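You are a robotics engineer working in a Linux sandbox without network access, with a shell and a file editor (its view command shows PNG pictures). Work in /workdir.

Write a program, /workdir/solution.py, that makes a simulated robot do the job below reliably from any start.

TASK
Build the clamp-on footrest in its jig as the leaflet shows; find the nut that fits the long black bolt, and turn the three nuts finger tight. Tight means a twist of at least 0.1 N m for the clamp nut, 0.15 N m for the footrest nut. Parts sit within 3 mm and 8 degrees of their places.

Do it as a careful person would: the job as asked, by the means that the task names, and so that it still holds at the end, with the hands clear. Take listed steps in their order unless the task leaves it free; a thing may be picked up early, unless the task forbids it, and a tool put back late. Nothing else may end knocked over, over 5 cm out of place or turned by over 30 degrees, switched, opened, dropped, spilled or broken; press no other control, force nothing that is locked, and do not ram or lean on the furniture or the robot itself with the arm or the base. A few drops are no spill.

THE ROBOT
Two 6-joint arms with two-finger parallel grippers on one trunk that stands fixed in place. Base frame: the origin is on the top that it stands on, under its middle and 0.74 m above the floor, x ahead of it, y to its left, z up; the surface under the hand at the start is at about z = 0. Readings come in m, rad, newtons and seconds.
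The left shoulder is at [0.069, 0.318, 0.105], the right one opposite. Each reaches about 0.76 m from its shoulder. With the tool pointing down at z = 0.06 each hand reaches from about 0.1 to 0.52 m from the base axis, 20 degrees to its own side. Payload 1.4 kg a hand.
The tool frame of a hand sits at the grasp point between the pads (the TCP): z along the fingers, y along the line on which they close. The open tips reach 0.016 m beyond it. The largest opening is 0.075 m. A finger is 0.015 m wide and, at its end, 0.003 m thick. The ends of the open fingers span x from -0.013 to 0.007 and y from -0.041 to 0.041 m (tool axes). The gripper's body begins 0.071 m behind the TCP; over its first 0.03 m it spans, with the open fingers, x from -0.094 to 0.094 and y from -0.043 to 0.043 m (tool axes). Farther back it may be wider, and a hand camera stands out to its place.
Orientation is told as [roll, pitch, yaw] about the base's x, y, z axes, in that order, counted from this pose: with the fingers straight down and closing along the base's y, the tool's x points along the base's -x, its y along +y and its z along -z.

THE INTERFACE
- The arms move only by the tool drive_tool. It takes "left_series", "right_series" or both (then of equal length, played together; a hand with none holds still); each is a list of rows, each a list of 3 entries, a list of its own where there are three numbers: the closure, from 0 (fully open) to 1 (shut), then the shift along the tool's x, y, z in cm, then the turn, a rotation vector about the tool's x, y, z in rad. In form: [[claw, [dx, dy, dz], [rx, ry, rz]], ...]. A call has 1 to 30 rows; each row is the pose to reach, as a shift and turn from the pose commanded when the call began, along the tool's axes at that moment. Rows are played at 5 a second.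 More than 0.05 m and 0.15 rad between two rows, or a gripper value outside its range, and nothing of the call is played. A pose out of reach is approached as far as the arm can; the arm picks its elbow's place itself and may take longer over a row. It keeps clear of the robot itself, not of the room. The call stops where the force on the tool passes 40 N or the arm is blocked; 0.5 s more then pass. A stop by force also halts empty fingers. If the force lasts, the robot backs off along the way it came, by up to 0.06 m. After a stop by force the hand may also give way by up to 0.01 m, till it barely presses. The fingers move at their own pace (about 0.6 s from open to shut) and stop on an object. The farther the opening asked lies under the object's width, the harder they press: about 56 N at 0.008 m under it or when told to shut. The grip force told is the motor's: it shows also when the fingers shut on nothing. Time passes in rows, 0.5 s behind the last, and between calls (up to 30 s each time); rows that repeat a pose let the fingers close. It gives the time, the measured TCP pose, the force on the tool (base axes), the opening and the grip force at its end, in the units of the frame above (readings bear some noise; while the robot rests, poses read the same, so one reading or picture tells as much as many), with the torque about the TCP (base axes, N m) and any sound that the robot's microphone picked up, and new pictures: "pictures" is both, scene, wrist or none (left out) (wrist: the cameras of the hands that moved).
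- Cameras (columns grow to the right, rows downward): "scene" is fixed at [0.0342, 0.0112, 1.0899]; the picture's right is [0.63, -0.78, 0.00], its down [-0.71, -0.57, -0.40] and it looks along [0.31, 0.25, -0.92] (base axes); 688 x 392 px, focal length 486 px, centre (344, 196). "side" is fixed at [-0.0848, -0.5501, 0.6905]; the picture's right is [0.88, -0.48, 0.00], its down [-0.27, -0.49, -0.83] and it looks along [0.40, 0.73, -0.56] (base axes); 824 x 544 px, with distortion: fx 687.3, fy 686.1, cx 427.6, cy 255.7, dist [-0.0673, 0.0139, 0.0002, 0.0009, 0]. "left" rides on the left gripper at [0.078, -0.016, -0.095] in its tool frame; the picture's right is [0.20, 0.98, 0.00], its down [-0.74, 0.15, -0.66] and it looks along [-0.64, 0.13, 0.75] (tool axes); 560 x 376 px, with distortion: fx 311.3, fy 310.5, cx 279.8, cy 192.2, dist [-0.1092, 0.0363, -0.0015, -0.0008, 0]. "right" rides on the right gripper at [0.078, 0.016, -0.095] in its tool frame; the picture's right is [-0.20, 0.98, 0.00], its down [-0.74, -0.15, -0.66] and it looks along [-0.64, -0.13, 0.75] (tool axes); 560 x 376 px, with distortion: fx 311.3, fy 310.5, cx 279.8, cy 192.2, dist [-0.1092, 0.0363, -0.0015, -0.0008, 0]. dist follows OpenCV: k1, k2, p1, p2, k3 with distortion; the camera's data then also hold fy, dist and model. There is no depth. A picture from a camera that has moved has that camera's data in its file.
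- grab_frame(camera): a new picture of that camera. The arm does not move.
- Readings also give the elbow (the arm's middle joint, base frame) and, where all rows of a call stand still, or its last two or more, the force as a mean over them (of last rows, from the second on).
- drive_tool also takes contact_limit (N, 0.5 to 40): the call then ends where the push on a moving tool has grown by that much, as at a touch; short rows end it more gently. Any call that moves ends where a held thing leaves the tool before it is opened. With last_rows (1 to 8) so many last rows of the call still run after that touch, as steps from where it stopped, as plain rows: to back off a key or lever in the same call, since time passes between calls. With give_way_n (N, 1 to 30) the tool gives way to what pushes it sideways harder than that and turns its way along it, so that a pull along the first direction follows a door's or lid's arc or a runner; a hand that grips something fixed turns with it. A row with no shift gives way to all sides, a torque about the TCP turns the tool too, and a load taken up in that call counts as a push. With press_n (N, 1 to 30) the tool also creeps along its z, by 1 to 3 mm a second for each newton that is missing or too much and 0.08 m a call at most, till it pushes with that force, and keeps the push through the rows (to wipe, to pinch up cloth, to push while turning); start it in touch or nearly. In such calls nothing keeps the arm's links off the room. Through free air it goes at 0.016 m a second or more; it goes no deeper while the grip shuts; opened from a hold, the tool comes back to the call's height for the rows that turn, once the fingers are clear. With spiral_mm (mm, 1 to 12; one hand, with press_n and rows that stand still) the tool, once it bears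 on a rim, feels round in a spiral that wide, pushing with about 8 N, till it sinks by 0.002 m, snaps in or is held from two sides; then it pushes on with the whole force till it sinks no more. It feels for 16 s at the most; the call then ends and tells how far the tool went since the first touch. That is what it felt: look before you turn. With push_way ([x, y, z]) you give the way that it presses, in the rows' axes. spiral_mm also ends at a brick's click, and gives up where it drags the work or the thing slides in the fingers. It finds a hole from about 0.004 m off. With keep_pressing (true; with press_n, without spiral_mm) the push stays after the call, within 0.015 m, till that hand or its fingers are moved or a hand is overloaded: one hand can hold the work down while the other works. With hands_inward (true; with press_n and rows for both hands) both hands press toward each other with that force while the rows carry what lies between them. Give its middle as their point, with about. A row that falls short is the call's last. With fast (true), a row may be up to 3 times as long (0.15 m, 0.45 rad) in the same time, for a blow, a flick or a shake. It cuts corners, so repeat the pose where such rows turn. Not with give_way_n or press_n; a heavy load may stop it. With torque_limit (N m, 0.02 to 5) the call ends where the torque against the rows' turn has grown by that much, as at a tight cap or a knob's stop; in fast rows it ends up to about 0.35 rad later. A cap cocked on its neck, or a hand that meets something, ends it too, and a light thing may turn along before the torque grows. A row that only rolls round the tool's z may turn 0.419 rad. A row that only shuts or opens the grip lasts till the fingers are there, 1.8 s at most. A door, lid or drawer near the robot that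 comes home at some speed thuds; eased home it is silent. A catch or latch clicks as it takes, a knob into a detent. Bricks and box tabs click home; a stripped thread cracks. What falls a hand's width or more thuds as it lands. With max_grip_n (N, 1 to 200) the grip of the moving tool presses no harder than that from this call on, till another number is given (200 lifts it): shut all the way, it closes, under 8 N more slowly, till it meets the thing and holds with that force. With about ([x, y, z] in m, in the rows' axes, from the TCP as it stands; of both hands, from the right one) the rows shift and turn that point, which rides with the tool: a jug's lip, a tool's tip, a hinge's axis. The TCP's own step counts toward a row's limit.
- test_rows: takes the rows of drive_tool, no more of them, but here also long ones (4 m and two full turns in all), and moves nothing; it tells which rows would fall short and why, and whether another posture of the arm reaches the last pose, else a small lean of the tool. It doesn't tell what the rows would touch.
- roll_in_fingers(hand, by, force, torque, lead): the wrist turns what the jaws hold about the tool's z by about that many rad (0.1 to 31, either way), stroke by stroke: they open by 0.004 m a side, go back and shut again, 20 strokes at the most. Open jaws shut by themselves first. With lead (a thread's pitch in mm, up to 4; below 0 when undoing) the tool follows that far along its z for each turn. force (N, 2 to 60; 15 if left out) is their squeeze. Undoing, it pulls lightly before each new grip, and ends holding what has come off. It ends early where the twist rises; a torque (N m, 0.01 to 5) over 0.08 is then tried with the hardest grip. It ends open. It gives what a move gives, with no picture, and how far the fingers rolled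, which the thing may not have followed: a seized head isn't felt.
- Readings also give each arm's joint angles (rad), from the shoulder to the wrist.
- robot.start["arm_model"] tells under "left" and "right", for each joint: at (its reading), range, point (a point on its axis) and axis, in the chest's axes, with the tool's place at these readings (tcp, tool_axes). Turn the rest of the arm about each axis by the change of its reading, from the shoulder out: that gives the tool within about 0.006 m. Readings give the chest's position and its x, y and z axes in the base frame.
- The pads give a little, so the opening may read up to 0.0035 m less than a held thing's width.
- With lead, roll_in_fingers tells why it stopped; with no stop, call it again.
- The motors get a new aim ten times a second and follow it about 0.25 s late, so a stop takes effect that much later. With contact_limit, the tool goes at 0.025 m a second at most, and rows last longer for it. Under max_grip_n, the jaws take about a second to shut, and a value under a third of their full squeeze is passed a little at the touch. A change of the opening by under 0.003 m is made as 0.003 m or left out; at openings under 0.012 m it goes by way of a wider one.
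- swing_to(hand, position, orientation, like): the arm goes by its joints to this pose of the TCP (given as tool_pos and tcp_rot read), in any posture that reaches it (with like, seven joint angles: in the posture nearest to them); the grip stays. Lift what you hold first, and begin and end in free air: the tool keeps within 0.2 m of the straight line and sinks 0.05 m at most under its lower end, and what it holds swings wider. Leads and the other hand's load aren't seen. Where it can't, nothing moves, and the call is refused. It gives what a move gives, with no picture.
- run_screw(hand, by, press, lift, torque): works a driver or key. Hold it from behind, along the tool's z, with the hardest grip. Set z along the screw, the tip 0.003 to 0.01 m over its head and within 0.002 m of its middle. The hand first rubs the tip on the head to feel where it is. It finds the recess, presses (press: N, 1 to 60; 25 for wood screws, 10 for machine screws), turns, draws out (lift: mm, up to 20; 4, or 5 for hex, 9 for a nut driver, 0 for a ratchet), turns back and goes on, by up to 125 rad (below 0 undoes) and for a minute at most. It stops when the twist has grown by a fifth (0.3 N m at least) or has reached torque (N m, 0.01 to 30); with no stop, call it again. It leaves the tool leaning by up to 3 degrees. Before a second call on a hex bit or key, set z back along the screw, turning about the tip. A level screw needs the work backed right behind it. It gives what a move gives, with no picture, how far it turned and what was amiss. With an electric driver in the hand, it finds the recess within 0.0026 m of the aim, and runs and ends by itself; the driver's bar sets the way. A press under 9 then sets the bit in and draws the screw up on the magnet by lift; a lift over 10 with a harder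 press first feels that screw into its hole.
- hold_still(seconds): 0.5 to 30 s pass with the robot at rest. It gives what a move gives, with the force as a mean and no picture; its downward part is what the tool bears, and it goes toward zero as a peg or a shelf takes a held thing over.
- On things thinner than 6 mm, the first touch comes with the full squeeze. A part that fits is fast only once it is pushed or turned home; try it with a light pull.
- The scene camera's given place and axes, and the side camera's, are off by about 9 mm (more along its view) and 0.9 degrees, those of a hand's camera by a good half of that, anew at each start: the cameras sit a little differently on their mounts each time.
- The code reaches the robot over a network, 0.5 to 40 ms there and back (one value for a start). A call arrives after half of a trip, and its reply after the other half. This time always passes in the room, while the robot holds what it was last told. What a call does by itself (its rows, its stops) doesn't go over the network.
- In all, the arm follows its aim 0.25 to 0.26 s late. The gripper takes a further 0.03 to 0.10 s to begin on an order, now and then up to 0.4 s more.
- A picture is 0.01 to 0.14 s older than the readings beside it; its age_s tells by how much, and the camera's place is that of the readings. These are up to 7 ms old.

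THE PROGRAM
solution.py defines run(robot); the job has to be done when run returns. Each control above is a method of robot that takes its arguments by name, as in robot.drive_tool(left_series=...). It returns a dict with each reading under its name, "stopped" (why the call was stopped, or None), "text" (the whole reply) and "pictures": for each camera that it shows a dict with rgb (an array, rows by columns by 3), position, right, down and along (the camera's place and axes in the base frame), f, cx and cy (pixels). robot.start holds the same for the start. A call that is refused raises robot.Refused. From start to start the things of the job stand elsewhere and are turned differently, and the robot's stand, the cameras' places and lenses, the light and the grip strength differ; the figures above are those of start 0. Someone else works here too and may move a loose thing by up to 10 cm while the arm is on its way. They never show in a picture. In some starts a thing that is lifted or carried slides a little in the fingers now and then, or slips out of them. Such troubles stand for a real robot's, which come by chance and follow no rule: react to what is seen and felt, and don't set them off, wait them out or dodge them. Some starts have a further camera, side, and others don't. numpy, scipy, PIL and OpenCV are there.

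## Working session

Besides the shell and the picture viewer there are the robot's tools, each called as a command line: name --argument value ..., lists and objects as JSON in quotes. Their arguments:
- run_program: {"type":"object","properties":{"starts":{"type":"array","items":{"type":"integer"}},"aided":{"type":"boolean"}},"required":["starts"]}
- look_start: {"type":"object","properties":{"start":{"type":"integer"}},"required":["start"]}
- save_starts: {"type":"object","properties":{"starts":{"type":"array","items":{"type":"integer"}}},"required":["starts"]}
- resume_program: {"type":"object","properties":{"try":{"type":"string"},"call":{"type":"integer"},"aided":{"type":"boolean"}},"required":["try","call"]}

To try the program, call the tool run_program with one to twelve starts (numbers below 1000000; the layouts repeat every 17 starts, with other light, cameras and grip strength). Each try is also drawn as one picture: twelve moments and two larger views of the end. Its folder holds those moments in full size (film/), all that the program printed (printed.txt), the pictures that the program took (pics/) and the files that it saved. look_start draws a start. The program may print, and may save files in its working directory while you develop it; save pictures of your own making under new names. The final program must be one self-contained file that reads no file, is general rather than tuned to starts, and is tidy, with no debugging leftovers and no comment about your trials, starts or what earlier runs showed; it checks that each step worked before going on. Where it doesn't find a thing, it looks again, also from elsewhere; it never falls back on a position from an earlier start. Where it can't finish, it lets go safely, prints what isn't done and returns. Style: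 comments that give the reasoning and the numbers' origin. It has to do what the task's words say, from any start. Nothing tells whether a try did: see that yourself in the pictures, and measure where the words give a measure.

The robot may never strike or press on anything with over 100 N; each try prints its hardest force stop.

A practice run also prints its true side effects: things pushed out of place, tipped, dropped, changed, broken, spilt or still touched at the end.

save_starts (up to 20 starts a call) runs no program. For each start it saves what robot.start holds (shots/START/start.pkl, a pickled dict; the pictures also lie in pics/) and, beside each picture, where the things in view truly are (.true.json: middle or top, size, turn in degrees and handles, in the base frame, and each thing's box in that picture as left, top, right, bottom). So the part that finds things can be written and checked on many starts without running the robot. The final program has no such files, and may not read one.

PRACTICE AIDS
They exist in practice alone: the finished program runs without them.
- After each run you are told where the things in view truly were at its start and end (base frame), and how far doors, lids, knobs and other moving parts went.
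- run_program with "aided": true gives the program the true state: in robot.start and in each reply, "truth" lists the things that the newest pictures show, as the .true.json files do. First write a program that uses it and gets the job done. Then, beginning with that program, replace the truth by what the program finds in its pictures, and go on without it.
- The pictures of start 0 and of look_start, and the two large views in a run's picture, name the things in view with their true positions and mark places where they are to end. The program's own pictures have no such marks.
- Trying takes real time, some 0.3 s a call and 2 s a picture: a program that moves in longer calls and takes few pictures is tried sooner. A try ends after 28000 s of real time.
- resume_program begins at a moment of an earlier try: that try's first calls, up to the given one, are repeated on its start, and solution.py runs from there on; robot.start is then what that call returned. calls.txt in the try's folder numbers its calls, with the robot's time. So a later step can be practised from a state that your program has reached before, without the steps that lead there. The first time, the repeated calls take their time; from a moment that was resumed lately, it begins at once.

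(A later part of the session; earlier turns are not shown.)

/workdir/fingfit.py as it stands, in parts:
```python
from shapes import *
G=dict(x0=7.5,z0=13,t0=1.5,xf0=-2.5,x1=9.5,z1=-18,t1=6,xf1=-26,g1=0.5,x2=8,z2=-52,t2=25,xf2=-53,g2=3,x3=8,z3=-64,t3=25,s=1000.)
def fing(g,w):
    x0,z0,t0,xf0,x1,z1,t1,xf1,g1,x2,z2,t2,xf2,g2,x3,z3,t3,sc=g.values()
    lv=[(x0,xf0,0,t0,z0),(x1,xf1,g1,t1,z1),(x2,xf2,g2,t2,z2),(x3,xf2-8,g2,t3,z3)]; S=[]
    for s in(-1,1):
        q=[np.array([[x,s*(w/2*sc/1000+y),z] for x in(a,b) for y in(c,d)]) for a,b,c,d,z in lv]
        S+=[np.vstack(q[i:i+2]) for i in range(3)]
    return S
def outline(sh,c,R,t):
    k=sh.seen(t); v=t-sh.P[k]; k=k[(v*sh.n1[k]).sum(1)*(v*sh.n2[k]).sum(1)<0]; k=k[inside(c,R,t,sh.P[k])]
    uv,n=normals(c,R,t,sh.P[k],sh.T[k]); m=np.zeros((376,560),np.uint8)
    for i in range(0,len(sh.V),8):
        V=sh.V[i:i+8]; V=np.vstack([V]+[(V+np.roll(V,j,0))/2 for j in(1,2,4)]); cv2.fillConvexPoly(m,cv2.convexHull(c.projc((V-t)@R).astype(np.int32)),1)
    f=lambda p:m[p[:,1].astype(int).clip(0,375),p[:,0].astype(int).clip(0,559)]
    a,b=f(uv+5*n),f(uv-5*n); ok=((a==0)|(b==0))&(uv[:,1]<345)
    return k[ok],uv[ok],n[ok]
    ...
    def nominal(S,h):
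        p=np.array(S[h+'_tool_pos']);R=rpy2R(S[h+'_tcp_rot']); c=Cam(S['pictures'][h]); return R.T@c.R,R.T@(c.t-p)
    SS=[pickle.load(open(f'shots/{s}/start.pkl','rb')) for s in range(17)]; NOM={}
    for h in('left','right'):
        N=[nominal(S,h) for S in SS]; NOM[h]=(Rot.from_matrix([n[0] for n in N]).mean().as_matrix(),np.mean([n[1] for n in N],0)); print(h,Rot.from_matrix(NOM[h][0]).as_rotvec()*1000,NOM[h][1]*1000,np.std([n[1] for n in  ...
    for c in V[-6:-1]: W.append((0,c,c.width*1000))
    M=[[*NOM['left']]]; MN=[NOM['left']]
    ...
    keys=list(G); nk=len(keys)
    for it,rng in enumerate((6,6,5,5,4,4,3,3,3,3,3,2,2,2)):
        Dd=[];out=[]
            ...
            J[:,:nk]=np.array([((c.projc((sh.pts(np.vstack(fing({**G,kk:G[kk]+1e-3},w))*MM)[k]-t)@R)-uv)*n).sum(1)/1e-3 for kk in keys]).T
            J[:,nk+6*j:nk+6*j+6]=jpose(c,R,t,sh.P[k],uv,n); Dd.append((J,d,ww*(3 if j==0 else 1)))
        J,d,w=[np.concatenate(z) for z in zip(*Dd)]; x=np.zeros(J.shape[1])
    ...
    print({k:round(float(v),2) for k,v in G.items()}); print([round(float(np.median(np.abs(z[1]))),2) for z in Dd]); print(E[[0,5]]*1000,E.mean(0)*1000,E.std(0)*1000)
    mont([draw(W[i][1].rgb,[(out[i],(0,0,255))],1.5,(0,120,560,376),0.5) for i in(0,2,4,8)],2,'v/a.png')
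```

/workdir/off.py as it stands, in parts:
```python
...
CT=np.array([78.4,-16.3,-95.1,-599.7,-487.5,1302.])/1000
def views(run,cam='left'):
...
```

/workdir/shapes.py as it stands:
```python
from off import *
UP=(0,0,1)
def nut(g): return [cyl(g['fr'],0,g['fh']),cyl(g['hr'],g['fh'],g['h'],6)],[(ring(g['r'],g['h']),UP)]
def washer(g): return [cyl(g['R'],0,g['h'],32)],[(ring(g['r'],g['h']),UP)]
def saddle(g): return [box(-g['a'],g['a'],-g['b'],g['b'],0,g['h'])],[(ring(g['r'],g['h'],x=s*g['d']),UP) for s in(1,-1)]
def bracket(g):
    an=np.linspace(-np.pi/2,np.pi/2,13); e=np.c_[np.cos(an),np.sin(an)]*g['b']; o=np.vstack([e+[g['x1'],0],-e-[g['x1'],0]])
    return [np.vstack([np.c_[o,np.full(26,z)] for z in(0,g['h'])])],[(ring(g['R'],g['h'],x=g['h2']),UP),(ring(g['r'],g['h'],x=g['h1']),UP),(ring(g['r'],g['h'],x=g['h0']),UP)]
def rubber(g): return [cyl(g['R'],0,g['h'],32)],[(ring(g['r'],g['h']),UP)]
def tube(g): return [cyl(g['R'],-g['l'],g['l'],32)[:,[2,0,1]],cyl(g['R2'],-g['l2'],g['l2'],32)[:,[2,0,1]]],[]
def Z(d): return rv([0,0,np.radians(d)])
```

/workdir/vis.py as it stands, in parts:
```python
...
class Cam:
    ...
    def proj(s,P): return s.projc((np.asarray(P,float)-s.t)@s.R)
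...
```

View /workdir/v/a.png

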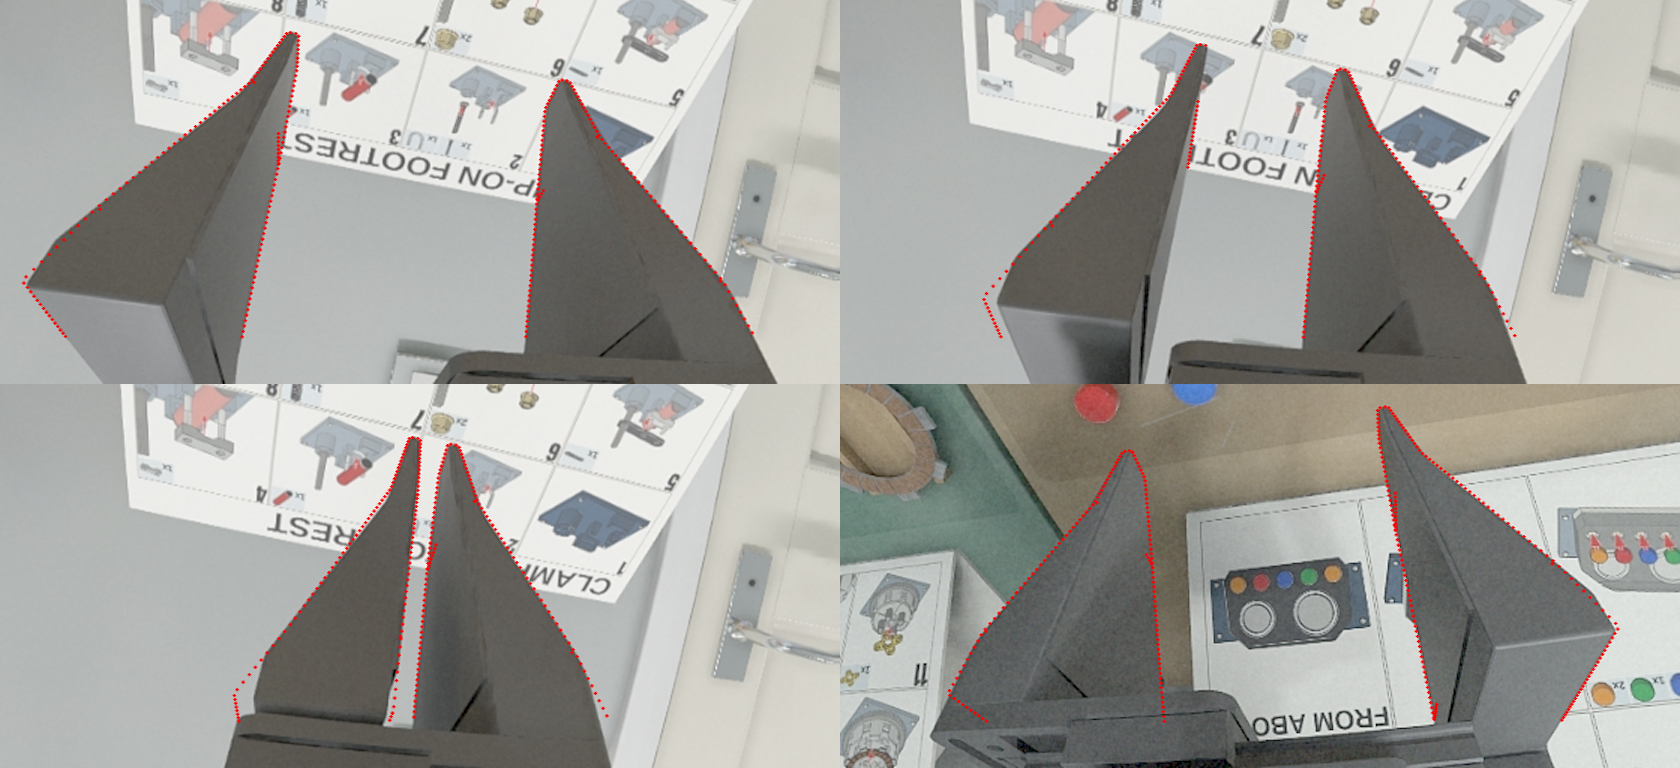

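```bash
cd /workdir; python3 - <<'E'
s=open('fingfit.py').read()
s=s.replace("lv=[(x0,xf0,0,t0,z0),(x1,xf1,g1,t1,z1),(x2,xf2,g2,t2,z2),(x3,xf2-8,g2,t3,z3)]","lv=[(x0,xf0,0,t0,z0),(x0+x1,xf1,g1,t1,z1),(x0+x2,xf2,g2,t2,z2),(x0+x2,xf2-8,g2,t3,z3)]")
s=s.replace("G=dict(x0=7.5,z0=13,t0=1.5,xf0=-2.5,x1=9.5,z1=-18,t1=6,xf1=-26,g1=0.5,x2=8,z2=-52,t2=25,xf2=-53,g2=3,x3=8,z3=-64,t3=25,s=1000.)","G=dict(x0=7,z0=14,t0=2.5,xf0=-4.5,x1=0,z1=-12,t1=7,xf1=-23,g1=0.3,x2=0,z2=-52,t2=23.5,xf2=-58,g2=3,x3=8,z3=-62,t3=24,s=1000.)")
s=s.replace("(3 if j==0 else 1)","(8 if j==0 else 1)").replace("for h in('left','right'):\n        N=","print(np.array([nominal(S,'left')[1] for S in SS]).T*1000)\n    for h in('left','right'):\n        N=").replace("(6,6,5,5,4,4,3,3,3,3,3,2,2,2)","(8,8,8,6,6,6,5,5,4,4,3,3,3,3,3,2,2,2)")
open('fingfit.py','w').write(s)
E
python3 fingfit.py
```

```text
[[ 78.06  77.04  78.38  77.35  78.32  78.44  77.19  78.02  76.9   78.54  78.44  74.19  78.85  77.63  77.09  78.01  78.19]
 [-17.01 -16.7  -16.33 -16.72 -16.36 -17.18 -16.36 -15.46 -17.   -15.84 -15.67 -15.75 -16.09 -17.01 -16.49 -16.81 -16.98]
 [-95.07 -95.06 -95.04 -95.08 -94.81 -95.07 -95.29 -94.97 -95.03 -95.07 -94.82 -91.34 -95.18 -94.91 -94.94 -95.11 -95.29]]
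left [-599.86 -487.72 1303.46] [ 77.69 -16.46 -94.83] [1.05 0.52 0.88]
right [-514.87 -632.16 1689.77] [ 77.89  16.06 -94.83] [0.17 0.21 0.17]
{'x0': 6.82, 'z0': 14.11, 't0': 3.26, 'xf0': -3.86, 'x1': -2.85, 'z1': 2.54, 't1': 5.14, 'xf1': -14.19, 'g1': -0.13, 'x2': 0.03, 'z2': -33.44, 't2': 16.14, 'xf2': -47.85, 'g2': 2.18, 'x3': 8.0, 'z3': -59.55, 't3': 27.2, 's': 999.99}
[0.23, 0.23, 0.32, 0.28, 0.34, 0.18, 0.25, 0.26, 0.41, 0.17, 0.3, 0.32, 0.34, 0.2, 0.26, 0.49, 0.65, 0.18, 0.31, 0.19, 0.24, 0.35, 0.22, 0.28, 0.22, 0.19, 0.23, 0.31, 0.22, 0.31, 0.2, 0.17, 0.24, 0.25, 0.17, 0.23, 0.18, 0.44, 0.22]
[[ 0.95 -1.76  1.2   5.75  2.38  1.26]
 [ 0.87 -2.13  1.31  3.62  1.15 -0.73]] [-0.02  0.15 -0.02  0.67 -0.   -0.57] [4.54 3.25 5.   4.36 1.9  2.72]
```

```bash
cd /workdir; python3 - <<'E'
s=open('fingfit.py').read()
i=s.index("G=dict("); j=s.index("def outline")
s=s[:i]+'''ZL=[14,2,-10,-22,-50,-62]
G=dict(z0=14)
for i,(xi,xo,xf,t) in enumerate([(7,7,-4,2.5),(7,7,-14,4.5),(7,7,-24,7),(7,7,-34,11),(7,7,-60,23),(7,7,-72,24)]): G.update({f'xo{i}':xo,f'xf{i}':xf,f't{i}':t})
G['xi']=7; G['g']=3; G['s']=1000.
def fing(g,w):
    S=[]
    for s in(-1,1):
        q=[]
        for i,z in enumerate(ZL):
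            z=g['z0'] if i==0 else z; gp=g['g']*max(0,-10-z)/52
            q.append(np.array([[x,s*(w/2*g['s']/1000+y),z] for x,y in[(g['xi'],gp),(g[f'xo{i}'],g[f't{i}']),(g[f'xf{i}'],gp),(g[f'xf{i}'],g[f't{i}']*0.9)]]))
        S+=[np.vstack(q[i:i+2]) for i in range(5)]
    return S
'''+s[j:]
s=s.replace("print(np.array([nominal(S,'left')[1] for S in SS]).T*1000)\n    ","").replace("for c in V[-6:-1]:","NOM['left']=(NOM['left'][0],np.array([78,-16.2,-95])*MM); NOM['right']=(NOM['right'][0],np.array([78,16.2,-95])*MM)\n    for c in V[-6:-1]:").replace("1.5,(0,120,560,376),0.5) for i in(0,2,4,8)],2","1.5,(0,120,440,376),0.5) for i in(0,2,4)],3")
open('fingfit.py','w').write(s)
E
python3 fingfit.py
```

```text
left [-599.86 -487.72 1303.46] [ 77.69 -16.46 -94.83] [1.05 0.52 0.88]
right [-514.87 -632.16 1689.77] [ 77.89  16.06 -94.83] [0.17 0.21 0.17]
{'z0': 0.47, 'xo0': 7.92, 'xf0': -1.89, 't0': 2.07, 'xo1': 6.86, 'xf1': -4.2, 't1': 2.54, 'xo2': 6.54, 'xf2': -15.18, 't2': 5.11, 'xo3': 6.12, 'xf3': -26.22, 't3': 7.16, 'xo4': 6.87, 'xf4': -50.91, 't4': 18.06, 'xo5': -10.54, 'xf5': -132.68, 't5': 41.58, 'xi': 6.04, 'g': 3.02, 's': 999.39}
[0.3, 0.23, 0.21, 0.27, 0.29, 0.32, 0.55, 0.27, 0.33, 0.22, 0.63, 0.35, 0.33, 0.41, 0.18, 0.22, 0.3, 0.19, 0.6, 0.15, 0.26, 0.44, 0.28, 0.18, 0.25, 0.42, 0.26, 0.34, 0.55, 0.4, 0.2, 0.15, 0.31, 0.2, 0.21, 0.2, 0.19, 0.28, 0.38]
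[[ 1.27 -2.1  -9.93  4.38 -6.88  1.73]
 [ 0.6  -2.89 -9.98  0.51 -2.6  -2.97]] [  0.01  -0.05 -11.78   0.85  -3.66   0.06] [4.04 3.56 4.96 5.57 2.61 3.96]
```

View /workdir/v/a.png

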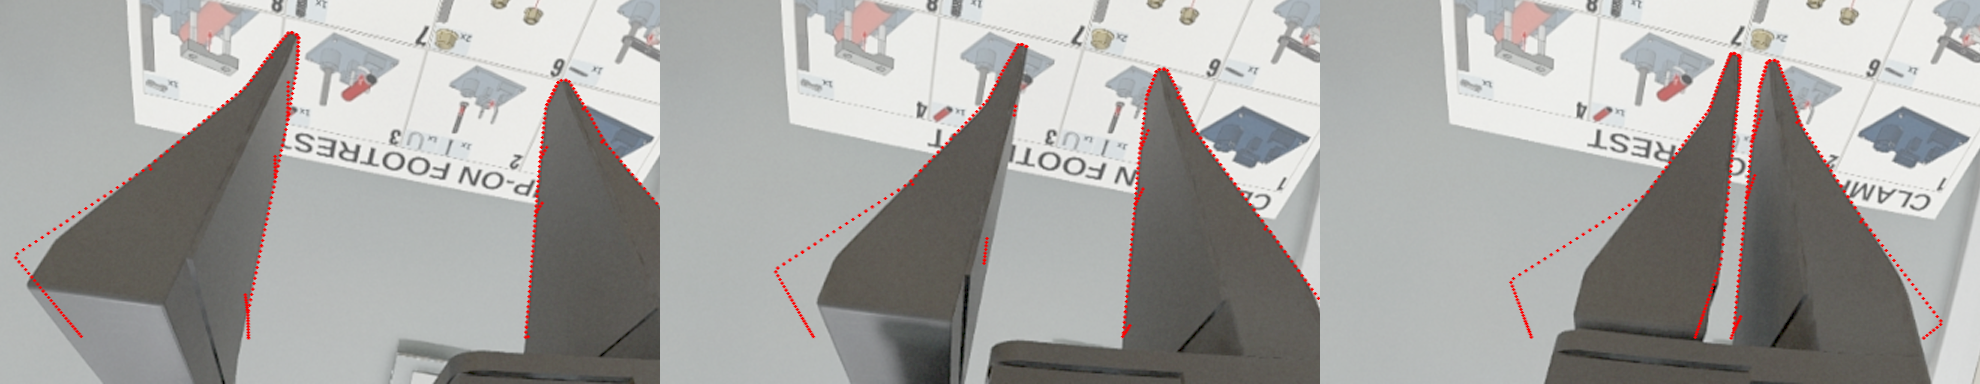

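```bash
cd /workdir; cat > t.py <<'E'
from shapes import *
a,V=views('runs/003_start2'); W=V[-6:-1]
m=np.array([-0.12,-2.3,1.63,5.34,-1.23,0.33])/1000
R=rv(m[3:])@rv(CT[3:]); t=CT[:3]+m[:3]
for c in W: c.R,c.t=R,t; c.g=c.rgb.mean(2).astype(np.float32)
def bounds(c,v):
    row=c.g[v]; dark=row<75; l,n=ndi.label(dark); out=[]
    for s in ndi.find_objects(l):
        if s[0].stop-s[0].start<3: continue
        e=[]
        for i,dr in((s[0].start,-1),(s[0].stop-1,1)):
            lo=row[i-dr*2] ; hi=row[i+dr*3]; seg=row[i+dr*np.arange(-2,4)]; th=(lo+hi)/2; j=np.argmax(seg>th); e.append(i+dr*(j-3+(th-seg[j-1])/(seg[j]-seg[j-1]+1e-9)))
        out.append(e)
    return out
def curve(c,f,side):
    P=[]
    for v in range(140,350):
        mid=c.proj(np.c_[np.full(40,0.0),np.full(40,f*(c.width/2+0.003)),np.linspace(0.014,-0.065,40)]); u0=np.interp(v,mid[:,1],mid[:,0])
        b=[e for e in bounds(c,v) if e[0]-6<u0<e[1]+6]
        if b and v>mid[0,1]-6: P.append((max(b,key=lambda e:e[1]-e[0])[side],v))
    return np.array(P)
for f,side,nm in((-1,0,'L outer'),(1,1,'R outer'),(1,0,'R inner'),(-1,1,'L inner')):
    C=[curve(c,f,side) for c in W]; print(nm)
    for uv in C[0][[3,8,15,25,40,55,70,90,110,130,150,165]]:
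        d=W[0].ray(uv)[0]; s=np.linspace(0.03,0.17,561); P=t+s[:,None]*d; err=0; 
        for c,cv in list(zip(W,C))[1:(3 if nm=='L inner' else 5)]:
            u=c.proj(P+[0,f*(c.width-W[0].width)/2,0]); err=err+np.minimum(np.abs(np.interp(u[:,1],cv[:,1],cv[:,0])-u[:,0]),2)
        p=P[err.argmin()]*1000; print('   %.1f %.1f %.1f (%.1f)'%(p[0],f*p[1]-37.5,p[2],err.min()),end=';')
    print()
E
python3 t.py
```

```text
Traceback (most recent call last):
  File "/workdir/t.py", line 23, in <module>
    C=[curve(c,f,side) for c in W]; print(nm)
       ~~~~~^^^^^^^^^^
  File "/workdir/t.py", line 19, in curve
    b=[e for e in bounds(c,v) if e[0]-6<u0<e[1]+6]
                  ~~~~~~^^^^^
  File "/workdir/t.py", line 12, in bounds
    lo=row[i-dr*2] ; hi=row[i+dr*3]; seg=row[i+dr*np.arange(-2,4)]; th=(lo+hi)/2; j=np.argmax(seg>th); e.append(i+dr*(j-3+(th-seg[j-1])/(seg[j]-seg[j-1]+1e-9)))
                        ~~~^^^^^^^^
IndexError: index 562 is out of bounds for axis 0 with size 560
```

```bash
cd /workdir; sed -i 's/row=c.g\[v\]; dark=row<75;/row=c.g[v]; dark=row<75; dark[:5]=0; dark[-5:]=0;/' t.py; python3 t.py
```

```text
L outer
   5.8 4.5 6.5 (0.4);   5.8 5.2 3.0 (0.2);   5.8 6.0 -1.8 (0.8);   5.7 7.2 -8.0 (0.3);   6.1 9.7 -17.2 (0.5);   6.1 13.0 -25.2 (1.3);   6.3 16.0 -32.5 (0.9);   6.3 19.5 -40.9 (0.8);   6.3 22.6 -48.3 (1.0);   6.1 25.3 -54.6 (0.7);   6.0 25.6 -60.0 (0.8);   2.5 25.9 -61.9 (4.3);
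R outer
   6.6 3.4 7.8 (0.3);   6.6 4.0 4.7 (0.7);   14.3 1.7 -8.8 (5.5);   46.3 -23.5 -53.1 (6.0);   21.1 1.1 -28.2 (6.0);   6.6 10.3 -20.2 (1.8);   6.7 12.9 -26.9 (0.3);   6.9 16.2 -35.0 (0.6);   6.8 19.4 -42.2 (0.5);   6.5 22.3 -48.9 (0.3);   5.7 23.9 -54.8 (0.8);   5.6 24.1 -59.3 (0.7);
R inner
   0.6 -0.2 14.2 (0.4);   -2.3 -0.2 14.1 (0.3);   -5.9 -0.1 13.3 (0.4);   -8.3 -0.4 9.0 (0.7);   -13.2 -0.2 4.1 (0.6);   -18.4 0.0 -0.4 (0.4);   -26.9 1.4 -2.2 (3.0);   -28.5 0.6 -12.4 (0.5);   -34.7 1.2 -18.8 (0.2);   -40.3 1.5 -25.6 (0.5);   -46.3 1.9 -32.2 (0.4);   -51.1 2.3 -36.9 (0.2);
L inner
   1.5 0.3 14.3 (0.9);   -1.6 0.3 15.0 (1.9);   -19.6 3.7 33.4 (2.0);   -8.0 0.3 11.3 (2.0);   -13.3 0.5 7.4 (0.8);   -26.3 2.3 11.2 (2.0);   -33.1 3.0 7.8 (2.0);   -26.5 0.8 -9.7 (0.3);   -31.6 1.2 -16.4 (0.3);   -37.7 1.6 -22.2 (0.2);   -43.4 2.0 -28.3 (0.2);   -47.2 2.2 -33.2 (0.2);
```

```bash
cd /workdir; ls -la; wc -l *.py; cat kin.py dev.py vis.py
```

```text
total 100
drwxr-xr-x  8 agent agent 4096 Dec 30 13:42 .
drwxr-xr-x 22 root  root  4096 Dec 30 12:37 ..
drwxr-xr-x  2 agent agent 4096 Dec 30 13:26 __pycache__
-rw-r--r--  1 agent agent 2081 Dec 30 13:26 dev.py
-rw-r--r--  1 agent agent 4576 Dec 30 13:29 edge.py
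-rw-r--r--  1 agent agent 4064 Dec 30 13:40 fingfit.py
-rw-r--r--  1 agent agent 4117 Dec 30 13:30 jigfit.py
-rw-r--r--  1 agent agent 1566 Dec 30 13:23 kin.py
-rw-r--r--  1 agent agent 2547 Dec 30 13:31 kinfit.py
-rw-r--r--  1 agent agent  724 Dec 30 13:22 mont.py
-rw-r--r--  1 agent agent 4430 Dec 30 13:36 off.py
-rw-r--r--  1 agent agent 2848 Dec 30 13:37 partfit.py
drwxr-xr-x  2 agent agent 4096 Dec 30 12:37 pics
drwxr-xr-x  5 agent agent 4096 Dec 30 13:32 runs
-rw-r--r--  1 agent agent  867 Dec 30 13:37 shapes.py
drwxr-xr-x 19 agent agent 4096 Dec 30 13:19 shots
-rw-r--r--  1 agent agent 2398 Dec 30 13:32 solution.py
drwxr-xr-x  3 agent agent 4096 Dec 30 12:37 start0
-rw-r--r--  1 agent agent 1609 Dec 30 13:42 t.py
-rw-r--r--  1 agent agent 1040 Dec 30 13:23 truthtab.py
drwxr-xr-x  2 agent agent 4096 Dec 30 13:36 v
-rw-r--r--  1 agent agent  973 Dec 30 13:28 vis.py
   46 dev.py
   80 edge.py
   59 fingfit.py
   69 jigfit.py
   36 kin.py
   40 kinfit.py
   14 mont.py
   66 off.py
   36 partfit.py
   11 shapes.py
   42 solution.py
   29 t.py
   16 truthtab.py
   18 vis.py
  562 total
import numpy as np
from scipy.spatial.transform import Rotation as Rot
R0=np.diag([-1.,1,-1])
def rpy2R(r): return Rot.from_euler('xyz',r).as_matrix()@R0
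def R2rpy(R): return Rot.from_matrix(R@R0.T).as_euler('xyz')
def rv(v): return Rot.from_rotvec(v).as_matrix()
IDX=[0,1,3,4,5,6]
class Arm:
    def __init__(s,start,hand):
        m=start['arm_model'][hand]
        s.at=np.array(m['at'])[IDX]; s.rng=np.array(m['range'])[IDX]
        c=np.array(start['chest position'])
        s.pt=np.array(m['point'])[IDX]+c; s.ax=np.array(m['axis'])[IDX]; s.ax/=np.linalg.norm(s.ax,axis=1)[:,None]
        s.tcp=np.array(m['tcp'])+c; s.R=Rot.from_matrix(np.array(m['tool_axes']).T).as_matrix()
    def fk(s,q,full=False):
        R=np.eye(3); t=np.zeros(3); P=[];A=[]
        for i in range(6):
            P.append(R@s.pt[i]+t); A.append(R@s.ax[i])
            Ri=rv(s.ax[i]*(q[i]-s.at[i]))
            t=t+R@(s.pt[i]-Ri@s.pt[i]); R=R@Ri
        p=R@s.tcp+t; Rt=R@s.R
        if full: return p,Rt,np.array(P),np.array(A)
        return p,Rt
    def jac(s,q):
        p,R,P,A=s.fk(q,True)
        return p,R,np.vstack([np.cross(A,p-P).T,A.T])
    def ik(s,p,R,q0,it=60):
        q=np.array(q0,float)
        for _ in range(it):
            pp,RR,J=s.jac(q)
            e=np.r_[p-pp,Rot.from_matrix(R@RR.T).as_rotvec()]
            if np.abs(e).max()<1e-5: break
            dq=np.linalg.solve(J.T@J+1e-4*np.eye(6),J.T@e)
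            dq*=min(1,0.4/np.abs(dq).max())
            q=np.clip(q+dq,s.rng[:,0],s.rng[:,1])
        return q,np.linalg.norm(e[:3]),np.linalg.norm(e[3:])
import pickle,time,numpy as np
from kin import *
class Log:
    """records every call and reply"""
    def __init__(s,robot):
        s.r=robot; s.start=robot.start; s.Refused=robot.Refused; s.f=open('log.pkl','wb'); s.n=0
        pickle.dump(('start',{},robot.start),s.f); s.f.flush()
    def __getattr__(s,name):
        def f(**k):
            t=time.time()
            s.n+=1
            r=getattr(s.r,name)(**k)
            r2=dict(r); r2['_real']=time.time()-t; r2['_n']=s.n
            pickle.dump((name,k,r2),s.f); s.f.flush()
            return r
        return f
    def note(s,tag,**k): pickle.dump(('note:'+tag,k,{}),s.f); s.f.flush()
def load(p):
    L=[]
    with open(p+'/log.pkl','rb') as f:
        while True:
            try: L.append(pickle.load(f))
            except EOFError: break
    return L
class H:
    def __init__(s,robot,hand):
        s.r=robot; s.h=hand; s.arm=Arm(robot.start,hand); s.last=robot.start; s.claw=0; s.cp=None
    @property
    def p(s): return np.array(s.last[s.h+'_tool_pos'])
    @property
    def R(s): return rpy2R(s.last[s.h+'_tcp_rot'])
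    @property
    def q(s): return np.array(s.last[s.h+'_joint angles'])[IDX]
    def swing(s,p,R):
        s.last=s.r.swing_to(hand=s.h,position=[float(x) for x in p],orientation=[float(x) for x in R2rpy(R)]); s.cp=np.array(p,float); s.cR=R
        s.r.note('cmd',p=s.cp,R=s.cR)
    def path(s,poses,**k):
        rows=[[s.claw,(100*s.cR.T@(p-s.cp)).tolist(),Rot.from_matrix(s.cR.T@R).as_rotvec().tolist()] for p,R in poses]
        s.last=s.r.drive_tool(**{s.h+'_series':rows},**k); s.cp=np.array(poses[-1][0],float); s.cR=poses[-1][1]
        s.r.note('cmd',p=s.cp,R=s.cR)
        return s.last
    def go(s,p,R,step=0.03,astep=0.12,hold=0,**k):
        p=np.array(p,float); w=Rot.from_matrix(R@s.cR.T).as_rotvec()
        n=min(30-hold,int(max(1,np.ceil(np.linalg.norm(p-s.cp)/step),np.ceil(np.linalg.norm(w)/astep))))
        return s.path([(s.cp+(p-s.cp)*i/n,rv(w*i/n)@s.cR) for i in range(1,n+1)]+[(p,R)]*hold,**k)
    def look(s): return s.r.grab_frame(camera=s.h)['pictures'][s.h]
import numpy as np, cv2
from kin import *
class Cam:
    def __init__(s,pic):
        s.rgb=pic['rgb']; s.t=np.array(pic['position'],float)
        s.R=Rot.from_matrix(np.array([pic['right'],pic['down'],pic['along']],float).T).as_matrix()
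        s.K=np.array([[pic['f'],0,pic['cx']],[0,pic.get('fy',pic['f']),pic['cy']],[0,0,1.]]); s.d=np.array(pic.get('dist',np.zeros(5)),float)
    def projc(s,c):
        x=c[...,0]/c[...,2]; y=c[...,1]/c[...,2]; r2=x*x+y*y; k1,k2,p1,p2,k3=s.d
        g=1+k1*r2+k2*r2*r2
        u=x*g+2*p1*x*y+p2*(r2+2*x*x); v=y*g+p1*(r2+2*y*y)+2*p2*x*y
        return np.stack([s.K[0,0]*u+s.K[0,2],s.K[1,1]*v+s.K[1,2]],-1)
    def proj(s,P): return s.projc((np.asarray(P,float)-s.t)@s.R)
    def ray(s,uv):
        n=cv2.undistortPointsIter(np.array(uv,float).reshape(-1,1,2),s.K,s.d,None,None,(3,30,1e-9)).reshape(-1,2)
        return np.c_[n,np.ones(len(n))]@s.R.T
    def onz(s,uv,z):
        d=s.ray(uv); return s.t+d*((z-s.t[2])/d[:,2])[:,None]
```

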